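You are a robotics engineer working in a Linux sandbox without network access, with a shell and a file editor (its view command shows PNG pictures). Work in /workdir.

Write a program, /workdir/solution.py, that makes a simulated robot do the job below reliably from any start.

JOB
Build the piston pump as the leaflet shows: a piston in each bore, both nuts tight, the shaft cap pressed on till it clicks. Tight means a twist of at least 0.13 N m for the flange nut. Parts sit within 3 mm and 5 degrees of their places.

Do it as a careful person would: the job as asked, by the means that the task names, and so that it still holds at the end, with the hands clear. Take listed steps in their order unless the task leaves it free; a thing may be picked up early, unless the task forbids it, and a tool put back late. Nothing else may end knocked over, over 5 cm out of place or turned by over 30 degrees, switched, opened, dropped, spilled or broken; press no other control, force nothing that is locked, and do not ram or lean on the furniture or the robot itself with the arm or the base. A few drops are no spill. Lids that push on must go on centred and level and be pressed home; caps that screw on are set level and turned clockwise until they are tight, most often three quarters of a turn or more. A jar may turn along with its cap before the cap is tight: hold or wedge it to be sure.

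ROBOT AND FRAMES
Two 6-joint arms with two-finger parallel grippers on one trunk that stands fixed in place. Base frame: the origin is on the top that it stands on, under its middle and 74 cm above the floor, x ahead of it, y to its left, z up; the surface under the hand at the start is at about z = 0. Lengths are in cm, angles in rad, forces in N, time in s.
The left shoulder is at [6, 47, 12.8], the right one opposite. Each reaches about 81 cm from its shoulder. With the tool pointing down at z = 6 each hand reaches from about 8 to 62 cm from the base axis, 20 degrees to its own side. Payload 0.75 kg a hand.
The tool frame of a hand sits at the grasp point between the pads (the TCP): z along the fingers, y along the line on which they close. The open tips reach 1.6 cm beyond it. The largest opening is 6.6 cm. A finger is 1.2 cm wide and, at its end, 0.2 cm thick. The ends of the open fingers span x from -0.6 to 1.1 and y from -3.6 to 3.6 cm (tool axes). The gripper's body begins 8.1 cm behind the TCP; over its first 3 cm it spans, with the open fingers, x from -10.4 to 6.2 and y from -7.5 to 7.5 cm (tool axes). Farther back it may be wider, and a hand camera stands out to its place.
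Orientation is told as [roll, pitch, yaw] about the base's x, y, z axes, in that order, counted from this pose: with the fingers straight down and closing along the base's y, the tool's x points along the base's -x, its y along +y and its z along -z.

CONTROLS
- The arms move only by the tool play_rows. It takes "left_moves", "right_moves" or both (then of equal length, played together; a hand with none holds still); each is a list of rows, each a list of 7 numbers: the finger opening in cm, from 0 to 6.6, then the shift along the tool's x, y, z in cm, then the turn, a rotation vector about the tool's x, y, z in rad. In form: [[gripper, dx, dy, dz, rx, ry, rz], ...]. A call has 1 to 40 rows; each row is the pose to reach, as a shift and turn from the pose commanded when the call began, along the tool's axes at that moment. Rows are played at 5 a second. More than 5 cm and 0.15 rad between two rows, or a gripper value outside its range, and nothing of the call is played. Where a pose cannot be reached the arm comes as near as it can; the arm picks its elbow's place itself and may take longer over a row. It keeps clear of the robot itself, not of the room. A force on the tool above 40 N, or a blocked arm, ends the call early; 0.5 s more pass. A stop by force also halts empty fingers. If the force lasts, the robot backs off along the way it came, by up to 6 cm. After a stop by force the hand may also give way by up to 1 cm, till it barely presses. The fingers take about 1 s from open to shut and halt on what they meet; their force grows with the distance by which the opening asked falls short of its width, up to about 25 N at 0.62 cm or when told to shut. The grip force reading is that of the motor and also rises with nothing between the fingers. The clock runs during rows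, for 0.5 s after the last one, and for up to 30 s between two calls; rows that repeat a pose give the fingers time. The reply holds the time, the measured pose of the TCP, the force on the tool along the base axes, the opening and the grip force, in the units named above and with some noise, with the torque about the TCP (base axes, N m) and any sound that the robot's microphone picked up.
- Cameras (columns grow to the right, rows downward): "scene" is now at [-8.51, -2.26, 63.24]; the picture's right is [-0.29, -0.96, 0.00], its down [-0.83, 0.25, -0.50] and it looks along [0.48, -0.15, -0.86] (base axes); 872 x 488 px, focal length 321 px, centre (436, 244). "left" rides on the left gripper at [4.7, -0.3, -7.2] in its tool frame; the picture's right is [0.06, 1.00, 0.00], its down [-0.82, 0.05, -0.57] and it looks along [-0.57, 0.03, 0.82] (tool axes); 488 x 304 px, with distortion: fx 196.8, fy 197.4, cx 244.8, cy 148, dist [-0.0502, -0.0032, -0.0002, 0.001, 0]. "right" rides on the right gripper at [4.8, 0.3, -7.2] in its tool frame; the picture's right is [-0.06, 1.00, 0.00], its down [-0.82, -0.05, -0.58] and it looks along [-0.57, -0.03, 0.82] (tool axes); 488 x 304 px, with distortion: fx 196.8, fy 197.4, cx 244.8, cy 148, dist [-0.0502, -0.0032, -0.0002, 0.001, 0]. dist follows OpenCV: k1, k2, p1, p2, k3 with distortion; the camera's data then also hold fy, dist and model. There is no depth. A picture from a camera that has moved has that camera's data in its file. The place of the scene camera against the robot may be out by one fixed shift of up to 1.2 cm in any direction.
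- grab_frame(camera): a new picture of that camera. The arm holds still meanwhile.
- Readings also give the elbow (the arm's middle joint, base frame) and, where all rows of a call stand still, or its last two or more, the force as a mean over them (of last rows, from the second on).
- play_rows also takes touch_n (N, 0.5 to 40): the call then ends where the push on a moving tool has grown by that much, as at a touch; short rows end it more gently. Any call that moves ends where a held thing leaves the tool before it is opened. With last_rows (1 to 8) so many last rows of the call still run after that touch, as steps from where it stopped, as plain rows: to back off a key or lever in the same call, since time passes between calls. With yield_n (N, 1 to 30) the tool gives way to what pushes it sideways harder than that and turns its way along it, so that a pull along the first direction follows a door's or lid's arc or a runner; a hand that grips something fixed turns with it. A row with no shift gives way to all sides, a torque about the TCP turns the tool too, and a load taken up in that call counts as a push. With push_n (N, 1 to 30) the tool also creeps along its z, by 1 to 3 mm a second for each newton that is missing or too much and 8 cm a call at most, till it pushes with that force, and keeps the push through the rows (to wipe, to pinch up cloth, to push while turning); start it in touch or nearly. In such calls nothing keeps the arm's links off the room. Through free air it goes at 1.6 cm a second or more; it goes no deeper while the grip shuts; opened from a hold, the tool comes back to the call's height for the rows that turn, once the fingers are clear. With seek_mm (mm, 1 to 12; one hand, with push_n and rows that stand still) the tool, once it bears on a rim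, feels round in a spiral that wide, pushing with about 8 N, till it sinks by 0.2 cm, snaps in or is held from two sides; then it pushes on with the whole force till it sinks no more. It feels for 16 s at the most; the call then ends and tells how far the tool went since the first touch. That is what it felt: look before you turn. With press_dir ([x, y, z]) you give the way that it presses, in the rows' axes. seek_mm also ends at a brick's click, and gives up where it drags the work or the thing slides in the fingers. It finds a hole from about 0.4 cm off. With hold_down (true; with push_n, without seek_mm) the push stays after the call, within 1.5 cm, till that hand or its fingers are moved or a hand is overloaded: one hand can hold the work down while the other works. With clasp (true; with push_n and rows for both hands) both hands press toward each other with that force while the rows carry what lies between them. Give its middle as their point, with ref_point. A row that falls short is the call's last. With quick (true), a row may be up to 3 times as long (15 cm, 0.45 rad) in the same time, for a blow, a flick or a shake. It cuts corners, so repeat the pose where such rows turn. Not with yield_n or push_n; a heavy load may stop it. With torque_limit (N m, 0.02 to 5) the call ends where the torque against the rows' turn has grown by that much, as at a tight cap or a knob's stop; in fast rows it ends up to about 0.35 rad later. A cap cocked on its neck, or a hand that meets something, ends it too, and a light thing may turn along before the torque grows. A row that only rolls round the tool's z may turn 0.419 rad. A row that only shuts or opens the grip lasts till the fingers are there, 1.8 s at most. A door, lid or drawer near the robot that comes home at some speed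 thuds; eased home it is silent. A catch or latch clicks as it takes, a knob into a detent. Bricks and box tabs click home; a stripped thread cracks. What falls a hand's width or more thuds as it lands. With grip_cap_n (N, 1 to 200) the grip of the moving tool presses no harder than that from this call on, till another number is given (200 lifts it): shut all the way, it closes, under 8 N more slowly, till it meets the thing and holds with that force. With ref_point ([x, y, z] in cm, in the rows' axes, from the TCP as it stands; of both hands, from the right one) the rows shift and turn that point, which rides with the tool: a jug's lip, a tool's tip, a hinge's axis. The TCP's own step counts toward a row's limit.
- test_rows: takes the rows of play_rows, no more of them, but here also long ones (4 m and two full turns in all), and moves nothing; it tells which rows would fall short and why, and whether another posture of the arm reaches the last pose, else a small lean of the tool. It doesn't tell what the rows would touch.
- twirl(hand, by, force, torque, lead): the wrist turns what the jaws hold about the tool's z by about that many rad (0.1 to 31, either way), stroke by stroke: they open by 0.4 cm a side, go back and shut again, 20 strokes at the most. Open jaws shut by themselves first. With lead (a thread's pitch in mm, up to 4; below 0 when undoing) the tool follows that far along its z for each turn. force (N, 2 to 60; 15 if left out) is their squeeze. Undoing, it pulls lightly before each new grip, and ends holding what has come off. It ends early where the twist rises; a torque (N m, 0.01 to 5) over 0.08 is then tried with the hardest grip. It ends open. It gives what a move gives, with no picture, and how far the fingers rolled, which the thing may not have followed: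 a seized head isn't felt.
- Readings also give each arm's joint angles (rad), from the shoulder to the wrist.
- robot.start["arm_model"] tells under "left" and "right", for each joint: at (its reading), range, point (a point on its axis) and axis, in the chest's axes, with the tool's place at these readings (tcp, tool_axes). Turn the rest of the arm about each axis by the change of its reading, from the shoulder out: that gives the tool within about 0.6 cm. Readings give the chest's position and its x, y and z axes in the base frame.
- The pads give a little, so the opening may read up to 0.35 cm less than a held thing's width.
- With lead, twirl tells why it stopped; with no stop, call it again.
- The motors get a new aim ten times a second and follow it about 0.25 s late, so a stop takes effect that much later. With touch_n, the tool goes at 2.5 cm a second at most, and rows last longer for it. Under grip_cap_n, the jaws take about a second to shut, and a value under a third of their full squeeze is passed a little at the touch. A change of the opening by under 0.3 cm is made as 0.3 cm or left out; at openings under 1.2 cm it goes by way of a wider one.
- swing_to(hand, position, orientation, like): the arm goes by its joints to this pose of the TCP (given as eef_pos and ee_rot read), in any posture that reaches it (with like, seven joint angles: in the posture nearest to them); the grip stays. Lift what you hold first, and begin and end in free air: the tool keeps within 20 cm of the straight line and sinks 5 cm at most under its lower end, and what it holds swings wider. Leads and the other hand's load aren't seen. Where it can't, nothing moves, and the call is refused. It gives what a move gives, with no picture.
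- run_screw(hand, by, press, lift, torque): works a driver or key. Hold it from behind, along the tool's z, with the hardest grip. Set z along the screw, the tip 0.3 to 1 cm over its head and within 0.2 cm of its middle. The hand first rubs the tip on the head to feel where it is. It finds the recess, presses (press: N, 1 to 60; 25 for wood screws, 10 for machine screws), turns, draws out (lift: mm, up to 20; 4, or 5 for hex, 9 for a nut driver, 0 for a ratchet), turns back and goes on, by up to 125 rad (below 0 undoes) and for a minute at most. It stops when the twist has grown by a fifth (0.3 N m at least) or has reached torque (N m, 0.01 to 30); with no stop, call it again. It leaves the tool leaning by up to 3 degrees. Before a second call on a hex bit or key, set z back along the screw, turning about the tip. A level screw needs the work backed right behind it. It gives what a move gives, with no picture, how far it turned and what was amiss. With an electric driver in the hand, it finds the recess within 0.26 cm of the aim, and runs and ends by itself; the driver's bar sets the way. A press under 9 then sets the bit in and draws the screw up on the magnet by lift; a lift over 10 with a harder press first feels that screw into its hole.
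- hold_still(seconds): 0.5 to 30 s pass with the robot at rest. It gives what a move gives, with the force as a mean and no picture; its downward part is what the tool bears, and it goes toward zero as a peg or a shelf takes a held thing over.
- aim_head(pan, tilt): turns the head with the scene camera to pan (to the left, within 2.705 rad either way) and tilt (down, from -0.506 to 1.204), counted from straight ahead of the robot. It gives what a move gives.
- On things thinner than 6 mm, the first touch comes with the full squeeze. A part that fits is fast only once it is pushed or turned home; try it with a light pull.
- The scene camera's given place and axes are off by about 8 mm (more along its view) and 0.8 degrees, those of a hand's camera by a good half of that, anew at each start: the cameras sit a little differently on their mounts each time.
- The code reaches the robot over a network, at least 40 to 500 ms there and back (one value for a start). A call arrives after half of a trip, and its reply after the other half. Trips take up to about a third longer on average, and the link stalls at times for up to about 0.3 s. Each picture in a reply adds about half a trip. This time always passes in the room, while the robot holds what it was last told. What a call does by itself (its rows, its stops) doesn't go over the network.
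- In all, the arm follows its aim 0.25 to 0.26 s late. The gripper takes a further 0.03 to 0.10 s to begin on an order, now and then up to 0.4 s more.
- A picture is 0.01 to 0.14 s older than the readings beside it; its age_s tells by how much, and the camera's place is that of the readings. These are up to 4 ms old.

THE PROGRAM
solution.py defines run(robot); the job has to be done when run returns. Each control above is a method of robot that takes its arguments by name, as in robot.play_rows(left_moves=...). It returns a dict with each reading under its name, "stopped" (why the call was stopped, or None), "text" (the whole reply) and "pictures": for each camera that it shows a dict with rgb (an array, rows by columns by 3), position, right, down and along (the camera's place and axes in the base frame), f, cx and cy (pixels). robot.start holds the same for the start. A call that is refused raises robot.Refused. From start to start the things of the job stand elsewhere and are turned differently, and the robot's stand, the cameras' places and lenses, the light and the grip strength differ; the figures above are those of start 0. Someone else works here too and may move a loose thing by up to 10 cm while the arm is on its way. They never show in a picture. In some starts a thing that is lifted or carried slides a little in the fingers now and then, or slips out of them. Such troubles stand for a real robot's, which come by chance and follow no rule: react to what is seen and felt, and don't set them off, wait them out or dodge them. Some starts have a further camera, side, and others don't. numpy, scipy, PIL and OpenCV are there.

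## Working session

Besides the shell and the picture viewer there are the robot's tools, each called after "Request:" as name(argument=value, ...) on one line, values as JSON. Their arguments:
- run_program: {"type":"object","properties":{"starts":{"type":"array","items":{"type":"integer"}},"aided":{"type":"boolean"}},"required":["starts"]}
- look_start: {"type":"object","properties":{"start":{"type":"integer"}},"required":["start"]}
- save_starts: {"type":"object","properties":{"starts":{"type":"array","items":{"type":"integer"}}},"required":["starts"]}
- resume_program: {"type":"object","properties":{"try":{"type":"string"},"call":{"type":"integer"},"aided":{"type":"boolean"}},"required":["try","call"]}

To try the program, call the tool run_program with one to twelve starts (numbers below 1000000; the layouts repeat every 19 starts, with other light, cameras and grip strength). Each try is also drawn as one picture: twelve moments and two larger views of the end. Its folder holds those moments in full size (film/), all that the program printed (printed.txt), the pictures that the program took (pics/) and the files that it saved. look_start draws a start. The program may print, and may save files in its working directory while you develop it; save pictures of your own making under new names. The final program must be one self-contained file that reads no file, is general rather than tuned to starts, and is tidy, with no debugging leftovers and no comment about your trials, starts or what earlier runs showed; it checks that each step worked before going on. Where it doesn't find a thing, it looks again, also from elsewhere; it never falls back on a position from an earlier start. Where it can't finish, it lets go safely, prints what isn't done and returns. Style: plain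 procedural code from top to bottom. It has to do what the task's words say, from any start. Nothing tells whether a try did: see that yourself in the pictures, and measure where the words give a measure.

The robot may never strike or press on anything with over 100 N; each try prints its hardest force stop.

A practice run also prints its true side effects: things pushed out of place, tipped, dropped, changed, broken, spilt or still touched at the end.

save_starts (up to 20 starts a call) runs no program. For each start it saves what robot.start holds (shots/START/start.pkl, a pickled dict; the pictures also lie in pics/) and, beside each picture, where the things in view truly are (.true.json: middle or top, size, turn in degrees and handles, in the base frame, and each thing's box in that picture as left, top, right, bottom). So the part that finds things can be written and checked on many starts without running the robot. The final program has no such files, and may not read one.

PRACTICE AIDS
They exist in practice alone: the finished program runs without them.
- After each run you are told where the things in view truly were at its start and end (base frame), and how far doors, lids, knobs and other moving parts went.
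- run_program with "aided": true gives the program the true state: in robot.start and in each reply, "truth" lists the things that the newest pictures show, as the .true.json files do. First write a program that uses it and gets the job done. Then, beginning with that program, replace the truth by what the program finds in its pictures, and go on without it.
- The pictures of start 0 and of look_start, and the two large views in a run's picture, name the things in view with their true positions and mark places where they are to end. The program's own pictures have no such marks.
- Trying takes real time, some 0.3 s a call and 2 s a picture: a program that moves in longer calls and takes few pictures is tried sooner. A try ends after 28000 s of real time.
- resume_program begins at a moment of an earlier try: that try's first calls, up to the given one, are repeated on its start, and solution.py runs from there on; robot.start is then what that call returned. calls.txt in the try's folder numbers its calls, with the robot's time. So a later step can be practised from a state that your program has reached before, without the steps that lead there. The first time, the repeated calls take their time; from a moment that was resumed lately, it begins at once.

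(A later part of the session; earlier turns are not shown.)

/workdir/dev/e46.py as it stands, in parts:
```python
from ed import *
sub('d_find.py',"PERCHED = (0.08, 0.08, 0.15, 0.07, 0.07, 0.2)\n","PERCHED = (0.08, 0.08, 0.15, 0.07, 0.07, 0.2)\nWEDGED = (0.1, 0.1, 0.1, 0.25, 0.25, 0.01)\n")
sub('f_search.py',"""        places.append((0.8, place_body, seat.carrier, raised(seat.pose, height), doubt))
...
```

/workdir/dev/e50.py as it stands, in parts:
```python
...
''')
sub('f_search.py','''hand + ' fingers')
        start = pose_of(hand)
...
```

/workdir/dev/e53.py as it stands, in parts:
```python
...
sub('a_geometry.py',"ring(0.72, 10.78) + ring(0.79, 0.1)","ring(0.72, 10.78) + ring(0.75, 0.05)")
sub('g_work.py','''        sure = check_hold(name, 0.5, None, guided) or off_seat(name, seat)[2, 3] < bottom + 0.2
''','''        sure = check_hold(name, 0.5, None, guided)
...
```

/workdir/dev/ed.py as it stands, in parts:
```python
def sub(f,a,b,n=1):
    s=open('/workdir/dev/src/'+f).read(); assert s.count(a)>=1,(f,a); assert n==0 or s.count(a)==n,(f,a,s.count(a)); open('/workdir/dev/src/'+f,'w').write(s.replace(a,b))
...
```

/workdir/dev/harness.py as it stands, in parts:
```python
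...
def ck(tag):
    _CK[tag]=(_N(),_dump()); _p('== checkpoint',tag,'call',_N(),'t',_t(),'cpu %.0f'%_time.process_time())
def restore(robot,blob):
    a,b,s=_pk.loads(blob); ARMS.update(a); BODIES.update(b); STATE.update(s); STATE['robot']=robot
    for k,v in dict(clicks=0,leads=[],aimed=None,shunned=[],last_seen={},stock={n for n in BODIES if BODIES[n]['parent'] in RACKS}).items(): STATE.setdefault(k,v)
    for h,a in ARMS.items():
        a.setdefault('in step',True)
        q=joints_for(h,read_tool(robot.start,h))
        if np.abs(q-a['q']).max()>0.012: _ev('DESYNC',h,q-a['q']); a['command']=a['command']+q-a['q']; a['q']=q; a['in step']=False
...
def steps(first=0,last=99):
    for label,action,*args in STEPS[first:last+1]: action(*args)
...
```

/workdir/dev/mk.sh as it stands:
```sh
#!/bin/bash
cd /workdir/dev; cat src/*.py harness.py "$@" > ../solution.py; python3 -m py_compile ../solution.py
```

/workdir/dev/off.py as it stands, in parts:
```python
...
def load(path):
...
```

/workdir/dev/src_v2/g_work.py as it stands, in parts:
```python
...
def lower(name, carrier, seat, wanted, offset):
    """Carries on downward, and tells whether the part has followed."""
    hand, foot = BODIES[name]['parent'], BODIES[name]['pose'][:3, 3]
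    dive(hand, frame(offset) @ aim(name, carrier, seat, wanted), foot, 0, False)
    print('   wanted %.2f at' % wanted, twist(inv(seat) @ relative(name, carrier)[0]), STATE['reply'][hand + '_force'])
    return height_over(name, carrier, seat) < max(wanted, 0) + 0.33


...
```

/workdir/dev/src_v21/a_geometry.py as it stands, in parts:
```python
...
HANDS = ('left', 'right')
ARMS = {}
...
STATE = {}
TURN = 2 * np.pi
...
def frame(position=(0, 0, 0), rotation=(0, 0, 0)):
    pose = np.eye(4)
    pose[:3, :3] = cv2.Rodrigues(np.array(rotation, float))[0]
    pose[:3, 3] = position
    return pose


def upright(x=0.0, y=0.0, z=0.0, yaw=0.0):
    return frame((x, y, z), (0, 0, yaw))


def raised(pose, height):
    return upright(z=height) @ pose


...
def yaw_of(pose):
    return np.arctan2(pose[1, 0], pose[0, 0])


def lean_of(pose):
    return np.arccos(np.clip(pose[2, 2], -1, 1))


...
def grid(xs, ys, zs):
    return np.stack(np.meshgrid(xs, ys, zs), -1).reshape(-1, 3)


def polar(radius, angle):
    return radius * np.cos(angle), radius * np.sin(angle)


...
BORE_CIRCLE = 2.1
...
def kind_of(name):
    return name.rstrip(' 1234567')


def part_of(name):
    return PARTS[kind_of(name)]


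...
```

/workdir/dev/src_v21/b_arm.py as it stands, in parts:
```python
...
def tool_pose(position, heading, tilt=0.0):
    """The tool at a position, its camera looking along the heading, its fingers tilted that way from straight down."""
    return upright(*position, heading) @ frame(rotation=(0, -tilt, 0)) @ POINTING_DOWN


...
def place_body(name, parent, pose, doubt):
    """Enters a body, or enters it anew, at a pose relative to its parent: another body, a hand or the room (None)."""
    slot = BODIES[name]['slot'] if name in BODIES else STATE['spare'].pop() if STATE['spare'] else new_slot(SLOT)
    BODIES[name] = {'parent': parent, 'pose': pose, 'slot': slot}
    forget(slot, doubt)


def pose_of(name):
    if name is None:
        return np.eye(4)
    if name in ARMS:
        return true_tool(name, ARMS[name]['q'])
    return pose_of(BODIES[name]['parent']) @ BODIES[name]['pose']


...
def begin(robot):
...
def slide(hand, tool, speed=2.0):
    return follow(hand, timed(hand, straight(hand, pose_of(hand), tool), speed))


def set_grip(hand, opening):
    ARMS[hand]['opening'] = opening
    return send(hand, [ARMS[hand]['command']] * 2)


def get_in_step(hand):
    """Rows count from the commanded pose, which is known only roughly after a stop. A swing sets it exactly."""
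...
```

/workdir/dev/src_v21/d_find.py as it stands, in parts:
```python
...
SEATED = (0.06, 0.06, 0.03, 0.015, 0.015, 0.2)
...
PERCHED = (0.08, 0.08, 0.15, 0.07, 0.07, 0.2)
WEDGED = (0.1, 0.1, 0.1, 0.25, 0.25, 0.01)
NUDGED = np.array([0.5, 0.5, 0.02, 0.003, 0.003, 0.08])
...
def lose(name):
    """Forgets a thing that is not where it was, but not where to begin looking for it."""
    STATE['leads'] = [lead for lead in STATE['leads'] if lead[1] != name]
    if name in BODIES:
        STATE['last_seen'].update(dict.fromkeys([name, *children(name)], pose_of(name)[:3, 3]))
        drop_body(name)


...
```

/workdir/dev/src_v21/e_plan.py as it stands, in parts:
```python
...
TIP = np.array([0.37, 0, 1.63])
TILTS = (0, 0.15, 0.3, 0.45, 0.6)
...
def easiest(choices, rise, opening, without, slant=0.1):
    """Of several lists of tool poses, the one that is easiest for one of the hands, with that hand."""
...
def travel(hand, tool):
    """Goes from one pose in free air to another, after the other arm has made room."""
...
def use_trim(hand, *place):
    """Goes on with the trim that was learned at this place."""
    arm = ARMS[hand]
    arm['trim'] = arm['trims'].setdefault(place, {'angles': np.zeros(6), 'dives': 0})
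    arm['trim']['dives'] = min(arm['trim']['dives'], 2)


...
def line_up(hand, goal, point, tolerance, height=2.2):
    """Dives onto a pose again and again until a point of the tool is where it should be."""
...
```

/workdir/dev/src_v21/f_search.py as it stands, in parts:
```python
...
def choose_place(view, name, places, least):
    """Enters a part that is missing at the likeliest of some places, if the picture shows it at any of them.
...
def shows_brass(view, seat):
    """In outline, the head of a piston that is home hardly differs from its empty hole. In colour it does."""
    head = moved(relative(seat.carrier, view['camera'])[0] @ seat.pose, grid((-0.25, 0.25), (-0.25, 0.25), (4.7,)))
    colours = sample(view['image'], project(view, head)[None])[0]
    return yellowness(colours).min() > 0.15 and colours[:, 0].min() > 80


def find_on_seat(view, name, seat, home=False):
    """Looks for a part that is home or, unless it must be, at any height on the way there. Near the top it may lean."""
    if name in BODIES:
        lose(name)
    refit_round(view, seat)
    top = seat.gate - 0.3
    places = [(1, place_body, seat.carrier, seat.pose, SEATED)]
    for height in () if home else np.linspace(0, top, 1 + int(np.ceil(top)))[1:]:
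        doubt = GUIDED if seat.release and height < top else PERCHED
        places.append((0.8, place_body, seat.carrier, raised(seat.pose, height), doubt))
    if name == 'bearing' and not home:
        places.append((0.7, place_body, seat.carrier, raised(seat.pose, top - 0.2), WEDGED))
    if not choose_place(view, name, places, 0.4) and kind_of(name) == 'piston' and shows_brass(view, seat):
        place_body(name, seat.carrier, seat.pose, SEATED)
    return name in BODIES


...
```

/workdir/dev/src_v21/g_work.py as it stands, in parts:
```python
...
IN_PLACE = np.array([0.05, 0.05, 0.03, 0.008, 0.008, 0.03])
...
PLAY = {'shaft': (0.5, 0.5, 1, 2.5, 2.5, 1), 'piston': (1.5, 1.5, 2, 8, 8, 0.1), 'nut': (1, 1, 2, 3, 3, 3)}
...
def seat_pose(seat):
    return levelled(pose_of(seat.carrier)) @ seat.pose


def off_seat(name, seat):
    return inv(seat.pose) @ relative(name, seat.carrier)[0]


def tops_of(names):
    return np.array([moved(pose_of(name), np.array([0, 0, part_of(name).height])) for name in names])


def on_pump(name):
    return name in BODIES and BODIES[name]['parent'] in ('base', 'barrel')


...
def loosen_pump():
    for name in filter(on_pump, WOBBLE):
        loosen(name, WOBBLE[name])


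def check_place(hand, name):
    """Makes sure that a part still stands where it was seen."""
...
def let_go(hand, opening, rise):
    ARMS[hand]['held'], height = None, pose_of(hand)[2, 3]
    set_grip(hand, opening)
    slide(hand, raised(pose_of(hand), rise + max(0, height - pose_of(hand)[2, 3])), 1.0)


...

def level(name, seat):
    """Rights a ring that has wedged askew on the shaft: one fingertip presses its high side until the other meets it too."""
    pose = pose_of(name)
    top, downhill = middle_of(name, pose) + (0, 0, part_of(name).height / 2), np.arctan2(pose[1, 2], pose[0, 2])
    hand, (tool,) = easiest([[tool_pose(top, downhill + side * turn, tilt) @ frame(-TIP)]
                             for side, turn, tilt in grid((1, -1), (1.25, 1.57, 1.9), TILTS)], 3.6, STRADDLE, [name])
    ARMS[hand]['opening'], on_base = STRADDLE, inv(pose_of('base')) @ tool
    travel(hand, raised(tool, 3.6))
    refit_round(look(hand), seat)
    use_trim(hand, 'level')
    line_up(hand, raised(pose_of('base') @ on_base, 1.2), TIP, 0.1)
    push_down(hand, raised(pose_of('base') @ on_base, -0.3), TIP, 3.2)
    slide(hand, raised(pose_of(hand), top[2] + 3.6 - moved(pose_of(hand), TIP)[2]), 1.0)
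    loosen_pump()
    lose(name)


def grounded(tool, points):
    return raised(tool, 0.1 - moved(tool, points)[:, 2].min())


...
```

View /tmp/a2.png

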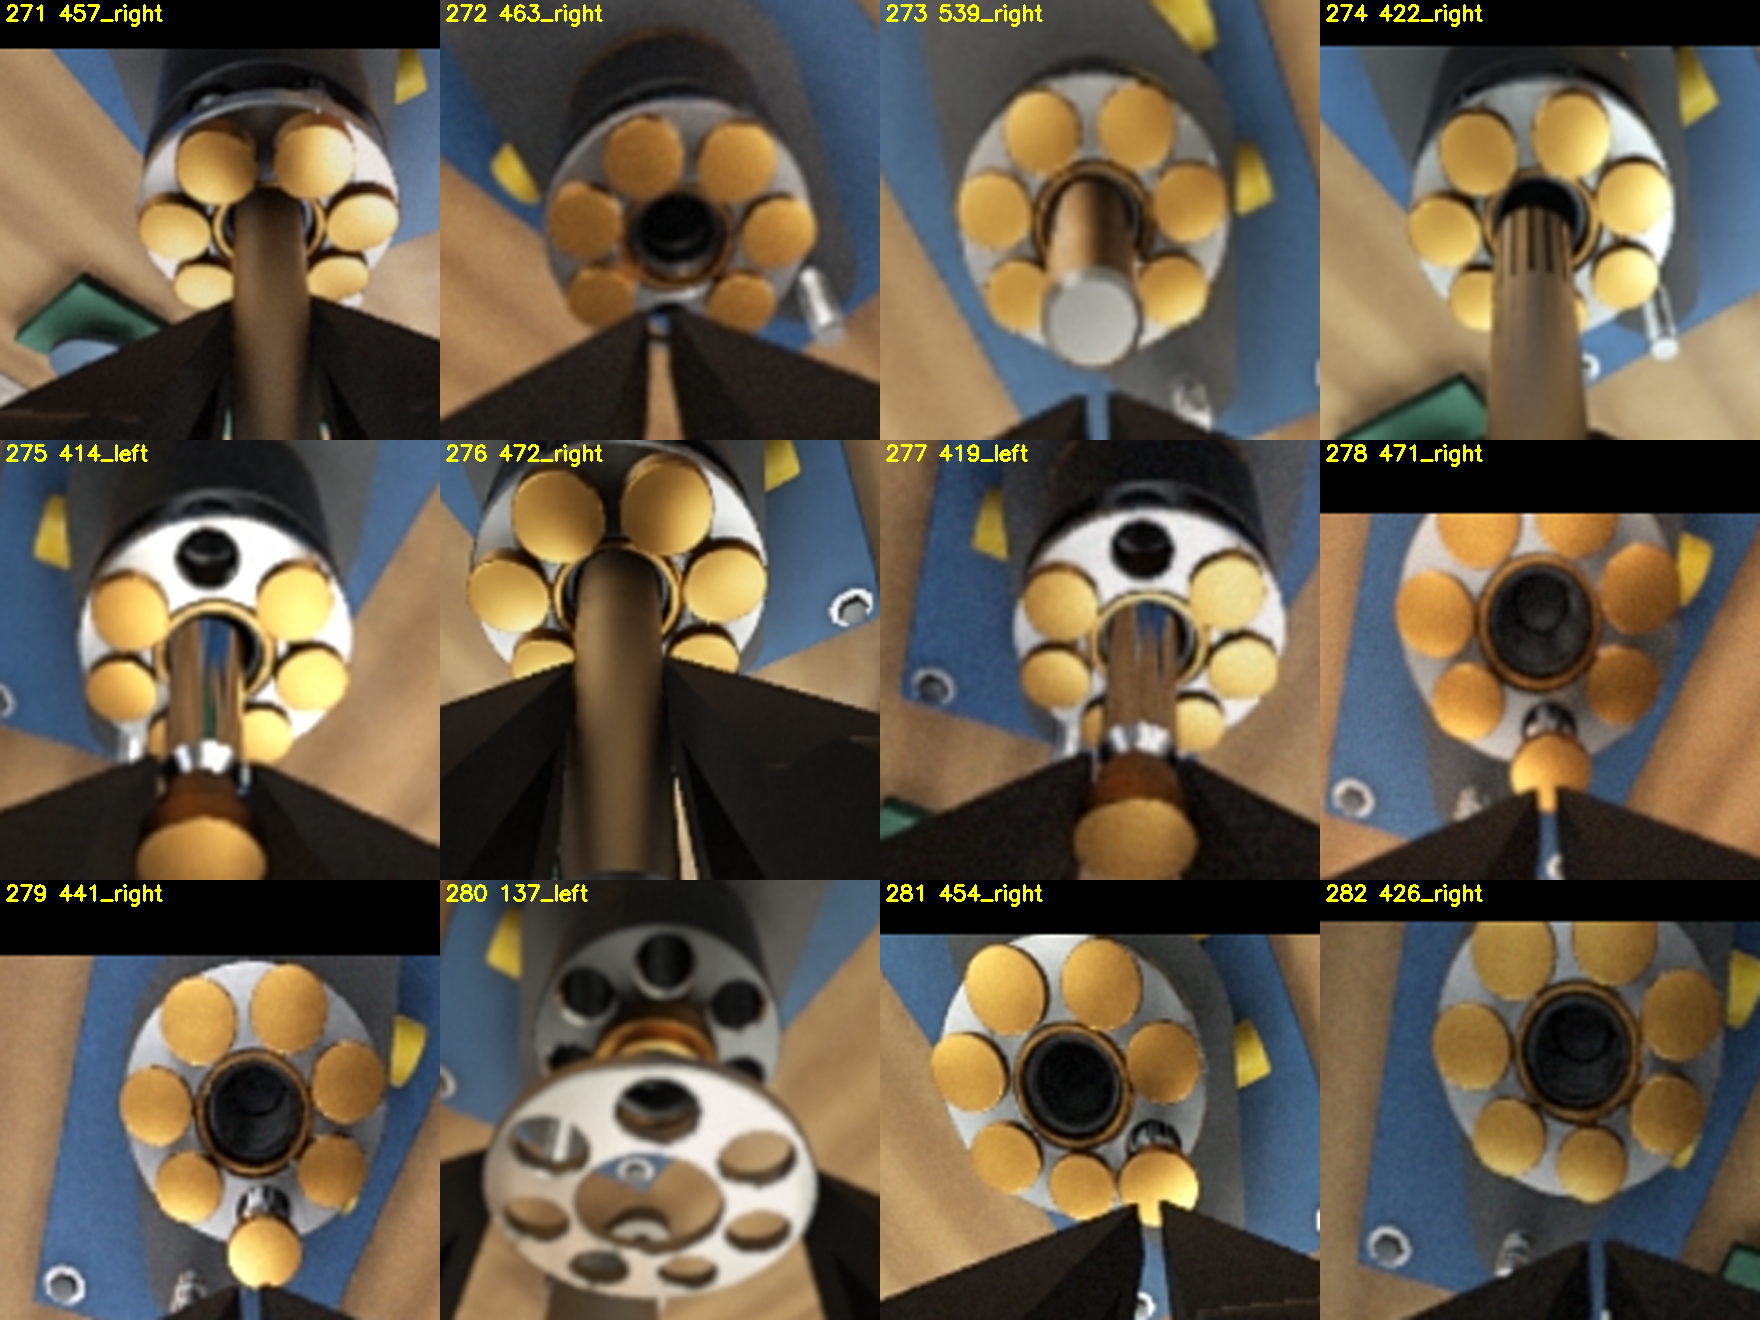

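```bash
cd /workdir/dev; cat > e54.py <<'EOF'
from ed import *
sub('f_search.py','''    if name == 'bearing' and not home:
        places.append((0.7, place_body, seat.carrier, raised(seat.pose, top - 0.2), WEDGED))
    if not choose_place(view, name, places, 0.4) and kind_of(name) == 'piston' and shows_brass(view, seat):
        place_body(name, seat.carrier, seat.pose, SEATED)
''','''    wedged = [] if home else [(0.7, place_body, seat.carrier, raised(seat.pose, top - 0.2), WEDGED)]
    if not choose_place(view, name, places + wedged * (name == 'bearing'), 0.4) and kind_of(name) == 'piston':
        if shows_brass(view, seat):
            place_body(name, seat.carrier, seat.pose, SEATED)
        else:
            choose_place(view, name, wedged, 0.55)
''')
EOF
PYTHONPATH=. python3 e54.py; python3 und.py
python3 - <<'EOF'
import pickle
blob=pickle.load(open('/workdir/runs/096_start280/ck.pkl','rb'))['s3'][1]
open('p26.py','w').write('BLOB=%r\n'%blob+'''
def main(robot):
    begin(robot); restore(robot,BLOB); _OFFSET[0]=170
    STATE['busy']='right'
    for h in HANDS: ARMS[h]['width']=ARMS[h]['opening']=robot.start[h+'_width']
    b=pose_of('base')
    place_body('barrel','base',upright(z=4.6,yaw=np.radians(66.3)-yaw_of(b)),IN_PLACE)
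    place_body('retainer','barrel',upright(z=4.9),IN_PLACE)
    for n in (0,3):
        place_body('piston %d'%(n+1),'barrel',upright(*polar(BORE_CIRCLE,n*TURN/7),5.1),IN_PLACE*PLAY['piston']); STATE['stock'].discard('piston %d'%(n+1))
    get_in_step('right')
    steps(4,4)
''')
EOF
./mk.sh p26.py
```

```text
unused ['run', 'fit_pistons']
long []
```

Request:
resume_program(try="095_start280", call=170)

```text
start 280: the program ran to its end; ended at 368 s after 45 calls; force stops 0; side effects: none; picture: runs/097_start280/film.png
truly, at the start (base frame, cm): valve plate middle [39.0, 23.7, 2.7], turned -66.0 degrees; cylinder barrel middle [21.6, -19.7, 2.5], turned -105.0 degrees; guide collar middle [19.9, -35.0, 1.9], turned -56.0 degrees; retainer plate middle [42.4, 16.0, 2.6], turned -66.0 degrees; piston middle [14.4, 24.0, 3.6], turned -123.0 degrees; piston middle [12.2, 20.7, 3.6], turned -123.0 degrees; piston middle [10.0, 17.3, 3.6], turned -123.0 degrees; piston middle [7.8, 14.0, 3.6], turned -123.0 degrees; piston middle [16.6, 20.2, 3.6], turned -123.0 degrees; piston middle [14.4, 16.8, 3.6], turned -123.0 degrees; piston middle [12.3, 13.5, 3.6], turned -123.0 degrees; drive shaft middle [26.1, -44.1, 6.6], turned -56.0 degrees; thrust plate middle [45.9, 8.2, 2.7], turned -66.0 degrees; shaft bearing middle [22.8, -39.6, 1.8], turned -56.0 degrees; pump housing middle [37.4, -26.1, 4.9], turned -81.0 degrees; flange nut middle [16.0, -37.6, 1.9], turned -56.0 degrees
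truly, at the end (base frame, cm): valve plate middle [28.5, -5.0, 4.3], turned -90.0 degrees; cylinder barrel middle [28.5, -5.0, 7.1], turned -88.0 degrees; guide collar middle [28.6, -5.0, 9.3], turned -28.0 degrees; retainer plate middle [28.6, -5.0, 9.8], turned -87.0 degrees; piston middle [29.4, -3.9, 11.8], turned -116.0 degrees; piston middle [12.2, 20.7, 3.6], turned -123.0 degrees; piston middle [10.0, 17.3, 3.6], turned -123.0 degrees; piston middle [27.1, -6.3, 12.1], turned -105.0 degrees; piston middle [16.6, 20.2, 3.6], turned -123.0 degrees; piston middle [14.4, 16.8, 3.6], turned -123.0 degrees; piston middle [12.3, 13.5, 3.6], turned -123.0 degrees; drive shaft middle [26.1, -44.1, 6.6], turned -56.0 degrees; thrust plate middle [45.9, 8.2, 2.7], turned -66.0 degrees; shaft bearing middle [22.8, -39.6, 1.8], turned -56.0 degrees; pump housing middle [37.4, -26.1, 4.9], turned -81.0 degrees; flange nut middle [15.9, -37.6, 1.9], turned -56.0 degrees
The piston 1 has to be found again.
The piston 1 has to be found again.
The piston 1 has to be found again.
The piston 1 has to be found again.
The piston 1 has to be found again.
The piston 1 has to be found again.
197 MISHAP piston 1 ['press_in', 'press', 'check_seats'] 
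203 FOUND piston 1 barrel [29.98 -2.49  5.72 -0.02  0.    1.18]
205 MISHAP piston 1 ['press_in', 'press', 'check_seats'] 
211 FOUND piston 1 barrel [30.04 -2.52  5.72 -0.03  0.01  1.15]
213 MISHAP piston 1 ['press_in', 'press', 'check_seats'] 
215 FAIL piston in bore 1 Stuck('the piston 4 does not go home') [('fit_pistons', 2231), ('press_in', 2220)]
215 EXC piston in bore 1 Stuck('the piston 4 does not go home') [('steps', 2427), ('fit_pistons', 2231), ('press_in', 2220)]
```

```bash
cd /workdir; cp dev/final_v21.py solution.py; sed -n 1,90p runs/097_start280/trace.txt | cut -c1-150; ls runs/097_start280 runs/097_start280/pics | head -40 | tr '\n' ' '; grep -n "'piston'" dev/src/a_geometry.py; grep -n "'piston':" -A2 dev/src/a_geometry.py
```

```text
!! DESYNC left [ 1.15 -0.79  0.28  0.01  0.82 -0.02]
!! DESYNC right [ 1.08  0.7  -0.35 -0.01 -0.36 -1.43]
STEP 4 piston in bore 1
PRESS ['piston 1', 'piston 4']
  travel 172 right [28.53 -4.01 19.53] miss [ 0.15 -0.04 -0.07] t 292.4
  look 173 right
    fit LOSE piston 1
    fit base         0.66/0.63 [-0.06  0.08  0.01  0.    0.   -0.  ]
    fit retainer     0.72/0.90 [ 0.09 -0.1   0.07  0.01 -0.    0.03]
    fit barrel       0.65/0.04 [ 0.05 -0.01 -0.   -0.   -0.   -0.  ]
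    fit ev 286
    fit piston 1     0.32/0.56 [-0.03  0.1   0.01 -0.01 -0.01  0.02]
    fit piston 1     0.26/0.66 [-0.13  0.04 -0.31  0.01 -0.03  0.01]
    fit piston 1     0.17/0.69 [-0.01  0.21  0.64 -0.03 -0.01  0.03]
    fit piston 1     0.20/0.77 [ 0.03  0.01  0.18 -0.03 -0.04 -0.1 ]
    fit piston 1     0.27/1.00 [ 0.13 -0.02 -0.   -0.04  0.01  0.6 ]
    fit ev 286
    fit piston 1     0.38/0.82 [-0.12 -0.16  0.39  0.16 -0.56 -0.02]
  onseat piston 1 False 
!! MISHAP piston 1 ['press_in', 'press', 'check_seats'] 
== checkpoint mishap173 call 173 t 292.4 cpu 1
    fit LOSE piston 1
  grip 174 5.17 -> width 5.17 force 0.1
    slide 175 [28.23 -4.04 23.71]
  LOOK AT [30.08 -2.51 10.42] 8.3 0
  travel 176 right [28.65 -5.15 18.72] miss [-0.22  0.05  0.04] t 300.4
  look 177 right
    fit base         0.66/0.64 [ 0.02 -0.06 -0.02 -0.    0.   -0.  ]
    fit retainer     0.73/0.86 [ 0.02 -0.    0.03  0.   -0.    0.  ]
    fit barrel       0.36/0.12 [ 0.06 -0.03  0.03  0.01  0.03 -0.01]
    fit ev 291
    fit piston 1     0.25/0.47 [ 0.02 -0.11  0.    0.01 -0.   -0.02]
    fit piston 1     0.27/0.69 [-0.    0.05  0.13 -0.    0.    0.01]
    fit piston 1     0.26/0.74 [ 0.03  0.24  0.46 -0.01  0.    0.03]
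    fit piston 1     0.20/0.80 [ 0.01  0.12 -0.   -0.02 -0.   -0.01]
    fit piston 1     0.31/0.87 [ 0.05  0.05  0.12 -0.1  -0.19 -0.  ]
    fit ev 291
    fit piston 1     0.43/0.85 [ 0.24 -0.   -0.09  0.15 -0.41 -0.01]
  onseat piston 1 False 
  LOOK AT [30.08 -2.51 10.42] 8.3 0.8
  travel 178 right [30.98 -5.37 18.72] miss [ 0.06  0.15 -0.17] t 303.9
  look 179 right
    fit base         0.66/0.59 [-0.01  0.04  0.04  0.    0.   -0.  ]
    fit retainer     0.72/0.86 [ 0.01  0.    0.02 -0.    0.   -0.  ]
    fit barrel       0.52/0.12 [ 0.05  0.02  0.02 -0.02  0.02  0.  ]
    fit ev 306
    fit piston 1     0.30/0.46 [-0.09  0.02 -0.01 -0.   -0.03  0.  ]
    fit piston 1     0.30/0.52 [-0.15  0.03 -0.9   0.   -0.03  0.01]
    fit piston 1     0.14/0.73 [-0.15  0.23 -0.05 -0.02 -0.03 -0.15]
    fit piston 1     0.11/0.80 [-0.03  0.01 -0.37  0.    0.   -0.63]
    fit piston 1     0.22/0.84 [ 0.06 -0.19 -0.1   0.25 -0.13  0.1 ]
  onseat piston 1 True [-0.  0.  0. -0. -0. -0.]
!! FOUND piston 1 barrel [30.07 -2.43  5.71 -0.02  0.01  1.17]
PRESS ['piston 1', 'piston 4']
  travel 180 right [28.53 -3.72 19.6 ] miss [ 0.06  0.11 -0.17] t 306.8
  look 181 right
    fit LOSE piston 1
    fit base         0.69/0.65 [-0.06  0.06 -0.01  0.    0.   -0.  ]
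    fit retainer     0.74/0.90 [ 0.   -0.01  0.02  0.   -0.   -0.  ]
    fit ev 302
    fit piston 1     0.33/0.54 [-0.09  0.03 -0.    0.01 -0.03  0.01]
    fit piston 1     0.25/0.65 [-0.13  0.02 -0.72  0.02 -0.03  0.01]
    fit piston 1     0.24/0.69 [-0.07  0.23  0.43 -0.01 -0.01 -0.01]
    fit piston 1     0.15/0.77 [ 0.07  0.02  0.66 -0.    0.01  0.05]
    fit piston 1     0.19/0.83 [ 0.04 -0.08  0.02 -0.02 -0.02 -0.09]
    fit ev 302
    fit piston 1     0.32/0.81 [-0.3  -0.28  0.3   0.19 -0.56 -0.03]
  onseat piston 1 False 
!! MISHAP piston 1 ['press_in', 'press', 'check_seats'] 
== checkpoint mishap181 call 181 t 306.8 cpu 3
    fit LOSE piston 1
  grip 182 6.6 -> width 6.55 force 0.0
    slide 183 [28.33 -3.89 23.87]
  LOOK AT [30.06 -2.45 10.45] 8.3 0
  travel 184 right [28.64 -5.09 18.75] miss [-0.1   0.02 -0.02] t 314.7
  look 185 right
    fit base         0.66/0.64 [ 0.02 -0.05 -0.01 -0.    0.   -0.  ]
    fit retainer     0.70/0.83 [-0.01  0.01  0.01  0.   -0.    0.  ]
    fit barrel       0.24/0.10 [ 0.01 -0.07  0.01  0.01  0.01 -0.01]
    fit ev 257
    fit piston 1     0.29/0.46 [-0.15  0.17 -0.01 -0.03 -0.05  0.04]
    fit piston 1     0.29/0.53 [ 0.04  0.13  0.59 -0.01 -0.    0.03]
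    fit piston 1     0.34/0.74 [0.01 0.03 0.14 0.01 0.   0.01]
    fit piston 1     0.21/0.81 [ 0.01 -0.03 -0.33 -0.01 -0.01 -0.15]
    fit piston 1     0.26/0.85 [ 0.03 -0.04  0.16 -0.07 -0.22 -0.01]
    fit ev 257
    fit piston 1     0.27/0.83 [-0.36 -0.25  0.05  0.22 -0.42 -0.03]
  onseat piston 1 False 
  LOOK AT [30.06 -2.45 10.45] 8.3 0.8
  travel 186 right [30.96 -5.31 18.75] miss [-0.04  0.18 -0.15] t 318.1
runs/097_start280: calls.txt ck.pkl film film.png log.pkl o173.jpg o177.jpg o179.jpg o181.jpg o185.jpg o187.jpg o189.jpg o193.jpg o195.jpg o197.jpg o201.jpg o203.jpg o205.jpg o209.jpg o211.jpg o213.jpg pics printed.txt solution.py trace.txt  runs/097_start280/pics: 206_right.json 206_right.png 211_right.json 211_right.png 213_right.json 213_right.png 215_right.json 215_right.png 219_right.json 219_right.png 222_right.json 222_right.png 199:    'piston': disc(0.79, 4.27, 4.7) + rod(0.52, 3.5, 4.27) + ring(0.48, 3.45) + disc(0.545, 0.03, 3.04),
213:SLIM = {'piston': rod(0.33, 0.03, 3.1) + ring(0.33, 0.03) + rod(0.5, 3.5, 4.27) + rod(0.76, 4.27, 4.7) + ring(0.76, 4.7),
227:         'piston': Part(1.38, 4.48, 1.25, 3.0, 4.7, ROUND), 'shaft': Part(1.58, 7.4, 1.1, 2.8, 10.8, ROUND),
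199:    'piston': disc(0.79, 4.27, 4.7) + rod(0.52, 3.5, 4.27) + ring(0.48, 3.45) + disc(0.545, 0.03, 3.04),
200-    'shaft': rod(0.79, 0.1, 10.7) + ring(0.72, 10.78) + ring(0.75, 0.05),
201-    'thrust plate': disc(2.88, 0, 0.6) + ring(0.91, 0.6),
--
213:SLIM = {'piston': rod(0.33, 0.03, 3.1) + ring(0.33, 0.03) + rod(0.5, 3.5, 4.27) + rod(0.76, 4.27, 4.7) + ring(0.76, 4.7),
214-        'shaft': disc(0.47, 0.1, 10.7)}
215-RACKS = {
--
227:         'piston': Part(1.38, 4.48, 1.25, 3.0, 4.7, ROUND), 'shaft': Part(1.58, 7.4, 1.1, 2.8, 10.8, ROUND),
228-         'thrust plate': Part(5.76, 0.3, 0.4, 6.6, 0.6, ROUND), 'bearing': Part(3.48, 0.65, 0.4, 4.5, 1.1, ROUND),
229-         'housing': Part(4.78, 9.0, 0.8, 6.2, 9.8, 2), 'nut': Part(1.68, 0.9, 0.5, 2.8, 1.4, 6),
```

```bash
cd /workdir/dev; cp src_v21/f_search.py src/f_search.py; cat > e55.py <<'EOF'
from ed import *
sub('f_search.py','''    if not choose_place(view, name, places, 0.4) and kind_of(name) == 'piston' and shows_brass(view, seat):
        place_body(name, seat.carrier, seat.pose, SEATED)
''','''    if not choose_place(view, name, places, 0.4) and kind_of(name) == 'piston':
        if (home or not find_slumped(view, name, seat)) and shows_brass(view, seat):
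            place_body(name, seat.carrier, seat.pose, SEATED)
''')
sub('f_search.py','''def find_on_seat(''','''def find_slumped(view, name, seat):
    """Enters a piston that was only stood in the mouth of its hole and has slumped to one side."""
    places = [(1, place_body, seat.carrier, raised(seat.pose, seat.release) @ frame(rotation=(*polar(0.33, angle), 0)), SLUMPED)
              for angle in np.arange(10) * TURN / 10]
    return seat.release > seat.gate - 0.5 and choose_place(view, name, places, 0.5)


def find_on_seat(''')
sub('d_find.py','''WEDGED = ''','''SLUMPED = (0.1, 0.1, 0.2, 0.08, 0.08, 0.01)
WEDGED = ''')
EOF
PYTHONPATH=. python3 e55.py; python3 und.py; ./mk.sh p26.py
```

```text
unused ['run', 'fit_pistons']
long []
```

Request:
resume_program(try="095_start280", call=170)

```text
start 280: the program ran to its end; ended at 418 s after 66 calls; force stops 0; side effects: none; picture: runs/098_start280/film.png
truly, at the start (base frame, cm): valve plate middle [39.0, 23.7, 2.7], turned -66.0 degrees; cylinder barrel middle [21.6, -19.7, 2.5], turned -105.0 degrees; guide collar middle [19.9, -35.0, 1.9], turned -56.0 degrees; retainer plate middle [42.4, 16.0, 2.6], turned -66.0 degrees; piston middle [14.4, 24.0, 3.6], turned -123.0 degrees; piston middle [12.2, 20.7, 3.6], turned -123.0 degrees; piston middle [10.0, 17.3, 3.6], turned -123.0 degrees; piston middle [7.8, 14.0, 3.6], turned -123.0 degrees; piston middle [16.6, 20.2, 3.6], turned -123.0 degrees; piston middle [14.4, 16.8, 3.6], turned -123.0 degrees; piston middle [12.3, 13.5, 3.6], turned -123.0 degrees; drive shaft middle [26.1, -44.1, 6.6], turned -56.0 degrees; thrust plate middle [45.9, 8.2, 2.7], turned -66.0 degrees; shaft bearing middle [22.8, -39.6, 1.8], turned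 -56.0 degrees; pump housing middle [37.4, -26.1, 4.9], turned -81.0 degrees; flange nut middle [16.0, -37.6, 1.9], turned -56.0 degrees
truly, at the end (base frame, cm): valve plate middle [28.5, -5.0, 4.3], turned -90.0 degrees; cylinder barrel middle [28.5, -5.0, 7.1], turned -88.0 degrees; guide collar middle [28.5, -4.9, 9.3], turned -29.0 degrees; retainer plate middle [20.7, -12.6, 2.7], turned -36.0 degrees; piston middle [29.4, -3.1, 7.9], turned -110.0 degrees; piston middle [12.2, 20.7, 3.6], turned -123.0 degrees; piston middle [10.0, 17.3, 3.6], turned -123.0 degrees; piston middle [22.8, -11.4, 3.3], turned -14.0 degrees; piston middle [16.6, 20.2, 3.6], turned -123.0 degrees; piston middle [14.4, 16.8, 3.6], turned -123.0 degrees; piston middle [12.3, 13.5, 3.6], turned -123.0 degrees; drive shaft middle [26.1, -44.1, 6.6], turned -56.0 degrees; thrust plate middle [45.9, 8.2, 2.7], turned -66.0 degrees; shaft bearing middle [22.8, -39.6, 1.8], turned -56.0 degrees; pump housing middle [37.4, -26.1, 4.9], turned -81.0 degrees; flange nut middle [15.9, -37.6, 1.9], turned -56.0 degrees
The piston 4 has to be found again.
The piston 4 has to be found again.
The piston 4 has to be found again.
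The piston 4 has to be found again.
218 FOUND piston 4 barrel [27.76 -6.08  8.75  0.04  0.01  1.21]
222 MISHAP piston 4 ['carry', 'take', 'check_place'] [27.94 -5.78 10.06]
226 FOUND piston 4 barrel [27.58 -5.95  9.21  0.11 -0.03  1.31]
230 MISHAP piston 4 ['carry', 'take', 'check_place'] [27.89 -5.91 10.1 ]
234 FOUND piston 4 barrel [27.72 -6.08  8.81  0.05 -0.    1.21]
236 FAIL piston in bore 1 Stuck('the piston 4 does not go home') [('fit_pistons', 2238), ('press_in', 2227)]
236 EXC piston in bore 1 Stuck('the piston 4 does not go home') [('steps', 2434), ('fit_pistons', 2238), ('press_in', 2227)]
```

```bash
cd /workdir; cp dev/final_v21.py solution.py; sed -n 1,130p runs/098_start280/trace.txt | cut -c1-150
```

```text
!! DESYNC left [ 1.15 -0.79  0.28  0.01  0.82 -0.02]
!! DESYNC right [ 1.08  0.7  -0.35 -0.01 -0.36 -1.43]
STEP 4 piston in bore 1
PRESS ['piston 1', 'piston 4']
  travel 172 right [28.53 -4.01 19.53] miss [ 0.14 -0.04 -0.07] t 292.4
  look 173 right
    fit LOSE piston 1
    fit base         0.68/0.63 [-0.06  0.09  0.    0.    0.   -0.  ]
    fit retainer     0.73/0.90 [ 0.09 -0.1   0.08  0.01 -0.    0.03]
    fit barrel       0.68/0.04 [ 0.06 -0.02 -0.   -0.   -0.   -0.  ]
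    fit ev 295
    fit piston 1     0.31/0.56 [-0.04  0.1   0.01 -0.01 -0.01  0.02]
    fit piston 1     0.26/0.65 [-0.14  0.04 -0.2   0.01 -0.03  0.01]
    fit piston 1     0.22/0.69 [-0.21 -0.04 -0.63  0.02 -0.05 -0.05]
    fit piston 1     0.22/0.77 [ 0.03  0.01  0.29 -0.03 -0.04 -0.  ]
    fit piston 1     0.26/1.00 [ 0.17 -0.01 -0.02 -0.04 -0.01 -0.25]
    fit ev 295
    fit piston 1     0.43/0.93 [ 0.2   0.08 -0.09 -0.14 -0.42 -0.  ]
    fit piston 1     0.19/0.97 [ 0.22  0.07  0.43 -0.16 -0.2   0.  ]
    fit piston 1     0.22/0.98 [ 0.06 -0.01  0.12 -0.02 -0.24 -0.  ]
    fit piston 1     0.20/0.95 [ 0.17 -0.01 -0.02  0.03 -0.29 -0.  ]
    fit piston 1     0.23/0.95 [ 0.13 -0.02 -0.01  0.2  -0.16  0.  ]
    fit piston 1     0.25/0.98 [ 0.09 -0.13  0.01 -0.09 -0.12 -0.01]
    fit piston 1     0.22/0.98 [ 0.11 -0.05  0.01  0.16  0.17  0.  ]
    fit piston 1     0.46/0.95 [ 0.08  0.08 -0.34  0.24 -0.11  0.01]
    fit piston 1     0.66/0.93 [ 0.07 -0.03 -0.28  0.03 -0.09 -0.  ]
    fit ev 312
    fit piston 1     0.65/1.00 [-0.2   0.19 -0.2  -0.07 -0.15  0.01]
    fit ev 315
  onseat piston 1 True [-0.14  0.2   3.82  0.2  -0.34 -0.03]
    fit LOSE piston 4
    fit base         0.67/0.64 [ 0.    0.   -0.01  0.    0.   -0.  ]
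    fit retainer     0.76/0.89 [-0.   -0.    0.02 -0.   -0.   -0.  ]
    fit ev 301
    fit piston 4     0.35/0.57 [ 0.07  0.03 -0.   -0.01  0.02 -0.01]
    fit piston 4     0.33/0.67 [ 0.08  0.05 -0.25  0.02  0.01 -0.01]
    fit piston 4     0.30/0.67 [ 0.07 -0.08 -0.26  0.03  0.02  0.01]
    fit piston 4     0.56/0.76 [0.06 0.06 0.77 0.01 0.02 0.11]
    fit ev 321
    fit piston 4     0.58/1.00 [-0.02 -0.12 -0.07 -0.02  0.04  0.07]
    fit ev 318
  onseat piston 4 True [-0.01 -0.09  3.93 -0.02  0.04  0.06]
  pressed inf
TAKE piston 1 right tilt 0.00 [29.81 -2.58  9.56]
  travel 174 right [30.11 -4.12 18.85] miss [-0.14  0.02  0.09] t 297.4
  look 175 right
    fit right fingers 0.90/1.00 [-0.  0. -0.  0. -0.  0.]
    fit piston 1     0.63/0.78 [ 0.22 -0.14 -0.23 -0.03 -0.02 -0.01]
    fit piston 1     0.63/0.78 [ 0.24 -0.14 -0.26 -0.03 -0.02 -0.  ]
    dive 176 [0.7 0.7 0.6] rot [-5.  4. -3.] n 3 trim [-0.  2.  2. -0. -1.  0.]
  look 177 right
    fit right fingers 0.92/1.00 [-0. -0. -0.  0. -0. -0.]
    fit piston 1     0.56/0.79 [ 0.13 -0.01 -0.02 -0.01 -0.01 -0.  ]
    fit piston 1     0.57/0.79 [ 0.14 -0.01 -0.05 -0.01 -0.01 -0.  ]
    dive 178 [ 0.4  0.7 -0.1] rot [-1. -1. -0.] n 4 trim [-1.  2.  2. -1. -0.  0.]
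  grip 179 0 -> width 1.15 force 30.0
    slide 180 [30.01 -3.95 17.81]
  look 181 right
    fit piston 1     0.60/0.79 [-0.19 -0.12  0.11 -0.02  0.05  0.  ]
    fit piston 1     0.61/0.79 [-0.19 -0.12  0.13 -0.02  0.04  0.  ]
    fit piston 1     0.62/0.79 [-0.2  -0.12  0.16 -0.02  0.04  0.  ]
  hold True [-0.67 -0.06 -4.69 -0.02  0.05 -0.3 ]
PUT piston 1 barrel [ 2.1   0.    1.1   0.    0.   -0.15]
  travel 182 right [30.19 -2.1  17.75] miss [-0.01 -0.   -0.06] t 307.6
  look 183 right
    fit base         0.75/0.34 [ 0.05 -0.07  0.    0.   -0.   -0.  ]
    fit retainer     0.14/0.71 [ 0.03  0.01 -0.   -0.    0.    0.  ]
    fit piston 1     0.49/0.77 [-0.03 -0.01 -0.01 -0.    0.01  0.  ]
    fit piston 1     0.50/0.77 [-0.03 -0.01 -0.02 -0.01  0.02  0.  ]
    fit piston 1     0.50/0.77 [-0.    0.   -0.1  -0.    0.02  0.  ]
  hold True [-0.69 -0.06 -4.7  -0.02  0.06 -0.3 ]
    dive 184 [ 0.9 -0.1  1.7] rot [-5.  5.  2.] n 1 trim [-1.  4. -1.  2.  4. -3.]
  look 185 right
    fit base         0.75/0.25 [-0.   -0.02 -0.01  0.   -0.   -0.  ]
    fit retainer     0.14/0.65 [ 0. -0. -0.  0.  0.  0.]
    fit piston 1     0.47/0.77 [ 0.01 -0.   -0.01  0.    0.    0.  ]
    fit piston 1     0.50/0.77 [ 0.02 -0.   -0.03  0.    0.   -0.  ]
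    fit piston 1     0.49/0.77 [ 0.04  0.   -0.09  0.    0.    0.  ]
  hold True [-0.69 -0.06 -4.72 -0.02  0.06 -0.3 ]
    dive 186 [-0.3  0.5  0.6] rot [-1. -2.  2.] n 2 trim [-0.  5. -1.  1.  4. -4.]
    dive 187 [-0.7  0.2  0.4] rot [-2.  1. -5.] n 3 trim [-1.  6. -4.  1.  5. -2.]
    dive 188 [0.1 0.3 0.3] rot [ 0.  0. -5.] n 4 trim [-1.  6. -3.  1.  5. -1.]
  look 190 right
    fit retainer     0.29/0.64 [-0.14  0.04 -0.34  0.02 -0.23 -0.02]
    tilt 1.000
  grip 191 3.0 -> width 3.04 force 0.1
    slide 192 [30.16 -2.13 17.48]
  rests piston 1 [ 0.  0.  4. -0.  0.  0.]
PRESS ['piston 1', 'piston 4']
  travel 193 right [28.65 -3.95 19.57] miss [0.06 0.01 0.08] t 328.4
  look 194 right
    fit LOSE piston 1
    fit base         0.65/0.68 [-0.02  0.05 -0.01  0.    0.   -0.  ]
    fit retainer     0.32/0.86 [ 0.   -0.11 -0.03  0.    0.   -0.03]
    fit ev 176
    fit piston 1     0.24/0.56 [-0.15 -0.04 -0.01  0.01 -0.04 -0.01]
    fit piston 1     0.65/0.66 [-0.01  0.18  1.06 -0.05  0.02  0.03]
    fit ev 203
    fit piston 1     0.67/0.69 [-0.03  0.17  0.12 -0.05  0.02 -0.01]
    fit ev 201
    fit piston 1     0.67/0.77 [-0.09  0.19 -0.74 -0.04  0.02 -0.32]
    fit ev 201
    fit piston 1     0.39/1.00 [ 0.   -0.13 -1.06 -0.06 -0.04 -0.26]
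  onseat piston 1 True [-0.03  0.08  2.12 -0.04  0.01 -0.04]
    fit LOSE piston 4
    fit base         0.66/0.68 [-0.  0. -0.  0.  0.  0.]
    fit retainer     0.31/0.92 [-0.02 -0.13 -0.03 -0.   -0.   -0.  ]
    fit ev 201
    fit piston 4     0.41/0.56 [ 0.06 -0.05 -0.01  0.02  0.02  0.  ]
    fit ev 209
    fit piston 4     0.27/0.66 [ 0.1   0.    0.21 -0.01  0.02 -0.01]
    fit piston 4     0.25/0.67 [ 0.06 -0.14 -0.27  0.01  0.02  0.02]
    fit piston 4     0.24/0.75 [ 0.02 -0.28 -0.73  0.03  0.    0.35]
    fit piston 4     0.39/1.00 [ 0.01 -0.24  0.06  0.19 -0.02  0.46]
  onseat piston 4 True [ 0.05 -0.03 -0.01  0.02  0.02  0.  ]
    dive 195 [ 0.7 -0.   2.7] rot [-8.  9. -3.] n 1 trim [-1.  6. -1.  3.  5.  2.]
  look 196 right
    fit base         0.66/0.60 [-0.01  0.01  0.03  0.    0.    0.  ]
    fit retainer     0.30/0.80 [-0.06 -0.09 -0.04  0.   -0.   -0.01]
    dive 197 [-1.   0.7 -0.7] rot [-3. -0.  2.] n 2 trim [-2.  9. -6.  3.  9.  0.]
    dive 198 [ 0.2  0.3 -0.5] rot [ 4. -2.  3.] n 3 trim [-2.  7. -4.  3.  7. -1.]
    lower 199 [28.76 -3.98 15.59] lag [ 0.5 -2.1 -2.3] [5.3, 8.9, 1.8]
    lower 200 [28.5  -3.95 14.62] lag [-0.1 -1.  -1.7] [5.1, 8.0, 2.0]
    lower 201 [28.52 -3.88 13.93] lag [ 0.5 -0.7  1.1] [3.5, 5.4, 4.4]
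    lower 202 [28.54 -3.93 13.23] lag [ 0.4 -0.9  1.6] [0.2, 0.2, 4.2]
    lower 203 [28.61 -3.93 12.72] lag [ 0.8 -1.4  4.2] [1.5, -0.1, 7.3]
    lower 204 [28.57 -3.94 12.11] lag [ 0.7 -1.5  2.6] [4.1, 1.7, 4.9]
  pushed 204 left -0.05 [ 0.1 -0.3 -0.5]
    slide 205 [28.53 -4.07 19.58]
  look 206 right
```

```bash
cd /workdir/dev; cat > e56.py <<'EOF'
from ed import *
sub('g_work.py','''def grounded(''','''def straighten(name, seat):
    """Pushes a slumped piston upright between the open jaws. Pulled out, it could take the retainer along."""
    pose, part = pose_of(name), part_of(name)
    neck, downhill = tops_of([name])[0] - (0, 0, 0.9), np.arctan2(pose[1, 2], pose[0, 2])
    hand, (tool,) = easiest([[tool_pose(neck, downhill + side * TURN / 4, tilt) @ frame(-TIP)]
                             for side, tilt in grid((1, -1), TILTS)], 4, part.opening, [name])

    def round_head():
        return frame(tops_of([name])[0] - (0, 0, 0.9) - neck) @ tool
    ARMS[hand]['opening'] = part.opening
    travel(hand, raised(tool, 4))
    check_place(hand, name)
    use_trim(hand, 'straighten')
    line_up(hand, raised(round_head(), 1.5), TIP, 0.15)
    lower(hand, round_head())
    slide(hand, frame((seat_pose(seat)[:3, 3] - tops_of([name])[0]) * (1, 1, 0)) @ round_head(), 0.3)
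    set_grip(hand, part.width + 0.35)
    let_go(hand, part.opening, 4)
    loosen_pump()
    lose(name)


def grounded(''')
sub('g_work.py','''                level(name, seat)
''','''                level(name, seat)
            elif kind_of(name) == 'piston' and on_pump(name) and lean_of(off_seat(name, seat)) >= 0.2:
                straighten(name, seat)
''')
EOF
PYTHONPATH=. python3 e56.py; python3 und.py; ./mk.sh p26.py; grep -n "^def slide" -A14 src/*.py; grep -n "^def lower" -A14 src/*.py
```

```text
unused ['fit_pistons', 'run']
long []
src/b_arm.py:286:def slide(hand, tool, speed=2.0):
src/b_arm.py-287-    return follow(hand, timed(hand, straight(hand, pose_of(hand), tool), speed))
src/b_arm.py-288-
src/b_arm.py-289-
src/b_arm.py-290-def set_grip(hand, opening):
src/b_arm.py-291-    ARMS[hand]['opening'] = opening
src/b_arm.py-292-    return send(hand, [ARMS[hand]['command']] * 2)
src/b_arm.py-293-
src/b_arm.py-294-
src/b_arm.py-295-def get_in_step(hand):
src/b_arm.py-296-    """Rows count from the commanded pose, which is known only roughly after a stop. A swing sets it exactly."""
src/b_arm.py-297-    arm = ARMS[hand]
src/b_arm.py-298-    if arm['in step']:
src/b_arm.py-299-        return
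src/b_arm.py-300-    q = np.clip(arm['q'], LOWEST, HIGHEST) - (0, 0.02, 0, 0, 0, 0)
src/e_plan.py:267:def lower(hand, goal, speed=0.6):
src/e_plan.py-268-    """Goes on straight down to a pose."""
src/e_plan.py-269-    return follow(hand, timed(hand, straight(hand, pose_of(hand), goal), speed), ARMS[hand]['trim']['angles'])
src/e_plan.py-270-
src/e_plan.py-271-
src/e_plan.py-272-def push_down(hand, goal, point, overshoot):
src/e_plan.py-273-    """Goes down to a pose in steps and makes up for the arm's lag. The soft arm pushes with some 9 N for each cm that
src/e_plan.py-274-    it is asked to go beyond what stops it, so the overshoot limits the force. Gives the height that is left."""
src/e_plan.py-275-    aside, lag, stalls, height, clicks = np.zeros(3), 0, 0, -miss(hand, goal, point)[2], STATE['clicks']
src/e_plan.py-276-    for _ in range(30):
src/e_plan.py-277-        wanted = max(0, height - 0.8)
src/e_plan.py-278-        depth = min(overshoot, height - wanted + lag)
src/e_plan.py-279-        reply = lower(hand, frame(aside) @ raised(goal, height - depth), 0.4)
src/e_plan.py-280-        off = miss(hand, goal, point)
src/e_plan.py-281-        gained, height = height + off[2], -off[2]
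```

Request:
resume_program(try="095_start280", call=170)

```text
start 280: the program ran to its end; ended at 293 s after 3 calls; force stops 0; side effects: none; picture: runs/099_start280/film.png
truly, at the start (base frame, cm): valve plate middle [39.0, 23.7, 2.7], turned -66.0 degrees; cylinder barrel middle [21.6, -19.7, 2.5], turned -105.0 degrees; guide collar middle [19.9, -35.0, 1.9], turned -56.0 degrees; retainer plate middle [42.4, 16.0, 2.6], turned -66.0 degrees; piston middle [14.4, 24.0, 3.6], turned -123.0 degrees; piston middle [12.2, 20.7, 3.6], turned -123.0 degrees; piston middle [10.0, 17.3, 3.6], turned -123.0 degrees; piston middle [7.8, 14.0, 3.6], turned -123.0 degrees; piston middle [16.6, 20.2, 3.6], turned -123.0 degrees; piston middle [14.4, 16.8, 3.6], turned -123.0 degrees; piston middle [12.3, 13.5, 3.6], turned -123.0 degrees; drive shaft middle [26.1, -44.1, 6.6], turned -56.0 degrees; thrust plate middle [45.9, 8.2, 2.7], turned -66.0 degrees; shaft bearing middle [22.8, -39.6, 1.8], turned -56.0 degrees; pump housing middle [37.4, -26.1, 4.9], turned -81.0 degrees; flange nut middle [16.0, -37.6, 1.9], turned -56.0 degrees
truly, at the end (base frame, cm): valve plate middle [28.5, -5.0, 4.3], turned -90.0 degrees; cylinder barrel middle [28.5, -5.0, 7.1], turned -88.0 degrees; guide collar middle [28.6, -5.0, 9.3], turned -28.0 degrees; retainer plate middle [28.6, -5.0, 9.8], turned -87.0 degrees; piston middle [29.4, -3.9, 11.8], turned -116.0 degrees; piston middle [12.2, 20.7, 3.6], turned -123.0 degrees; piston middle [10.0, 17.3, 3.6], turned -123.0 degrees; piston middle [27.1, -6.3, 12.1], turned -105.0 degrees; piston middle [16.6, 20.2, 3.6], turned -123.0 degrees; piston middle [14.4, 16.8, 3.6], turned -123.0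 degrees; piston middle [12.3, 13.5, 3.6], turned -123.0 degrees; drive shaft middle [26.1, -44.1, 6.6], turned -56.0 degrees; thrust plate middle [45.9, 8.2, 2.7], turned -66.0 degrees; shaft bearing middle [22.8, -39.6, 1.8], turned -56.0 degrees; pump housing middle [37.4, -26.1, 4.9], turned -81.0 degrees; flange nut middle [15.9, -37.6, 1.9], turned -56.0 degrees
0 DESYNC left [ 1.15 -0.79  0.28  0.01  0.82 -0.02]
0 DESYNC right [ 1.08  0.7  -0.35 -0.01 -0.36 -1.43]
173 FAIL piston in bore 1 TypeError("grid() missing 1 required positional argument: 'zs'") [('fit_pistons', 2262), ('press_in', 2244), ('install', 2178), ('straighten', 2066)]
173 EXC piston in bore 1 TypeError("grid() missing 1 required positional argument: 'zs'") [('steps', 2458), ('fit_pistons', 2262), ('press_in', 2244), ('install', 2178), ('straighten', 2066)]
```

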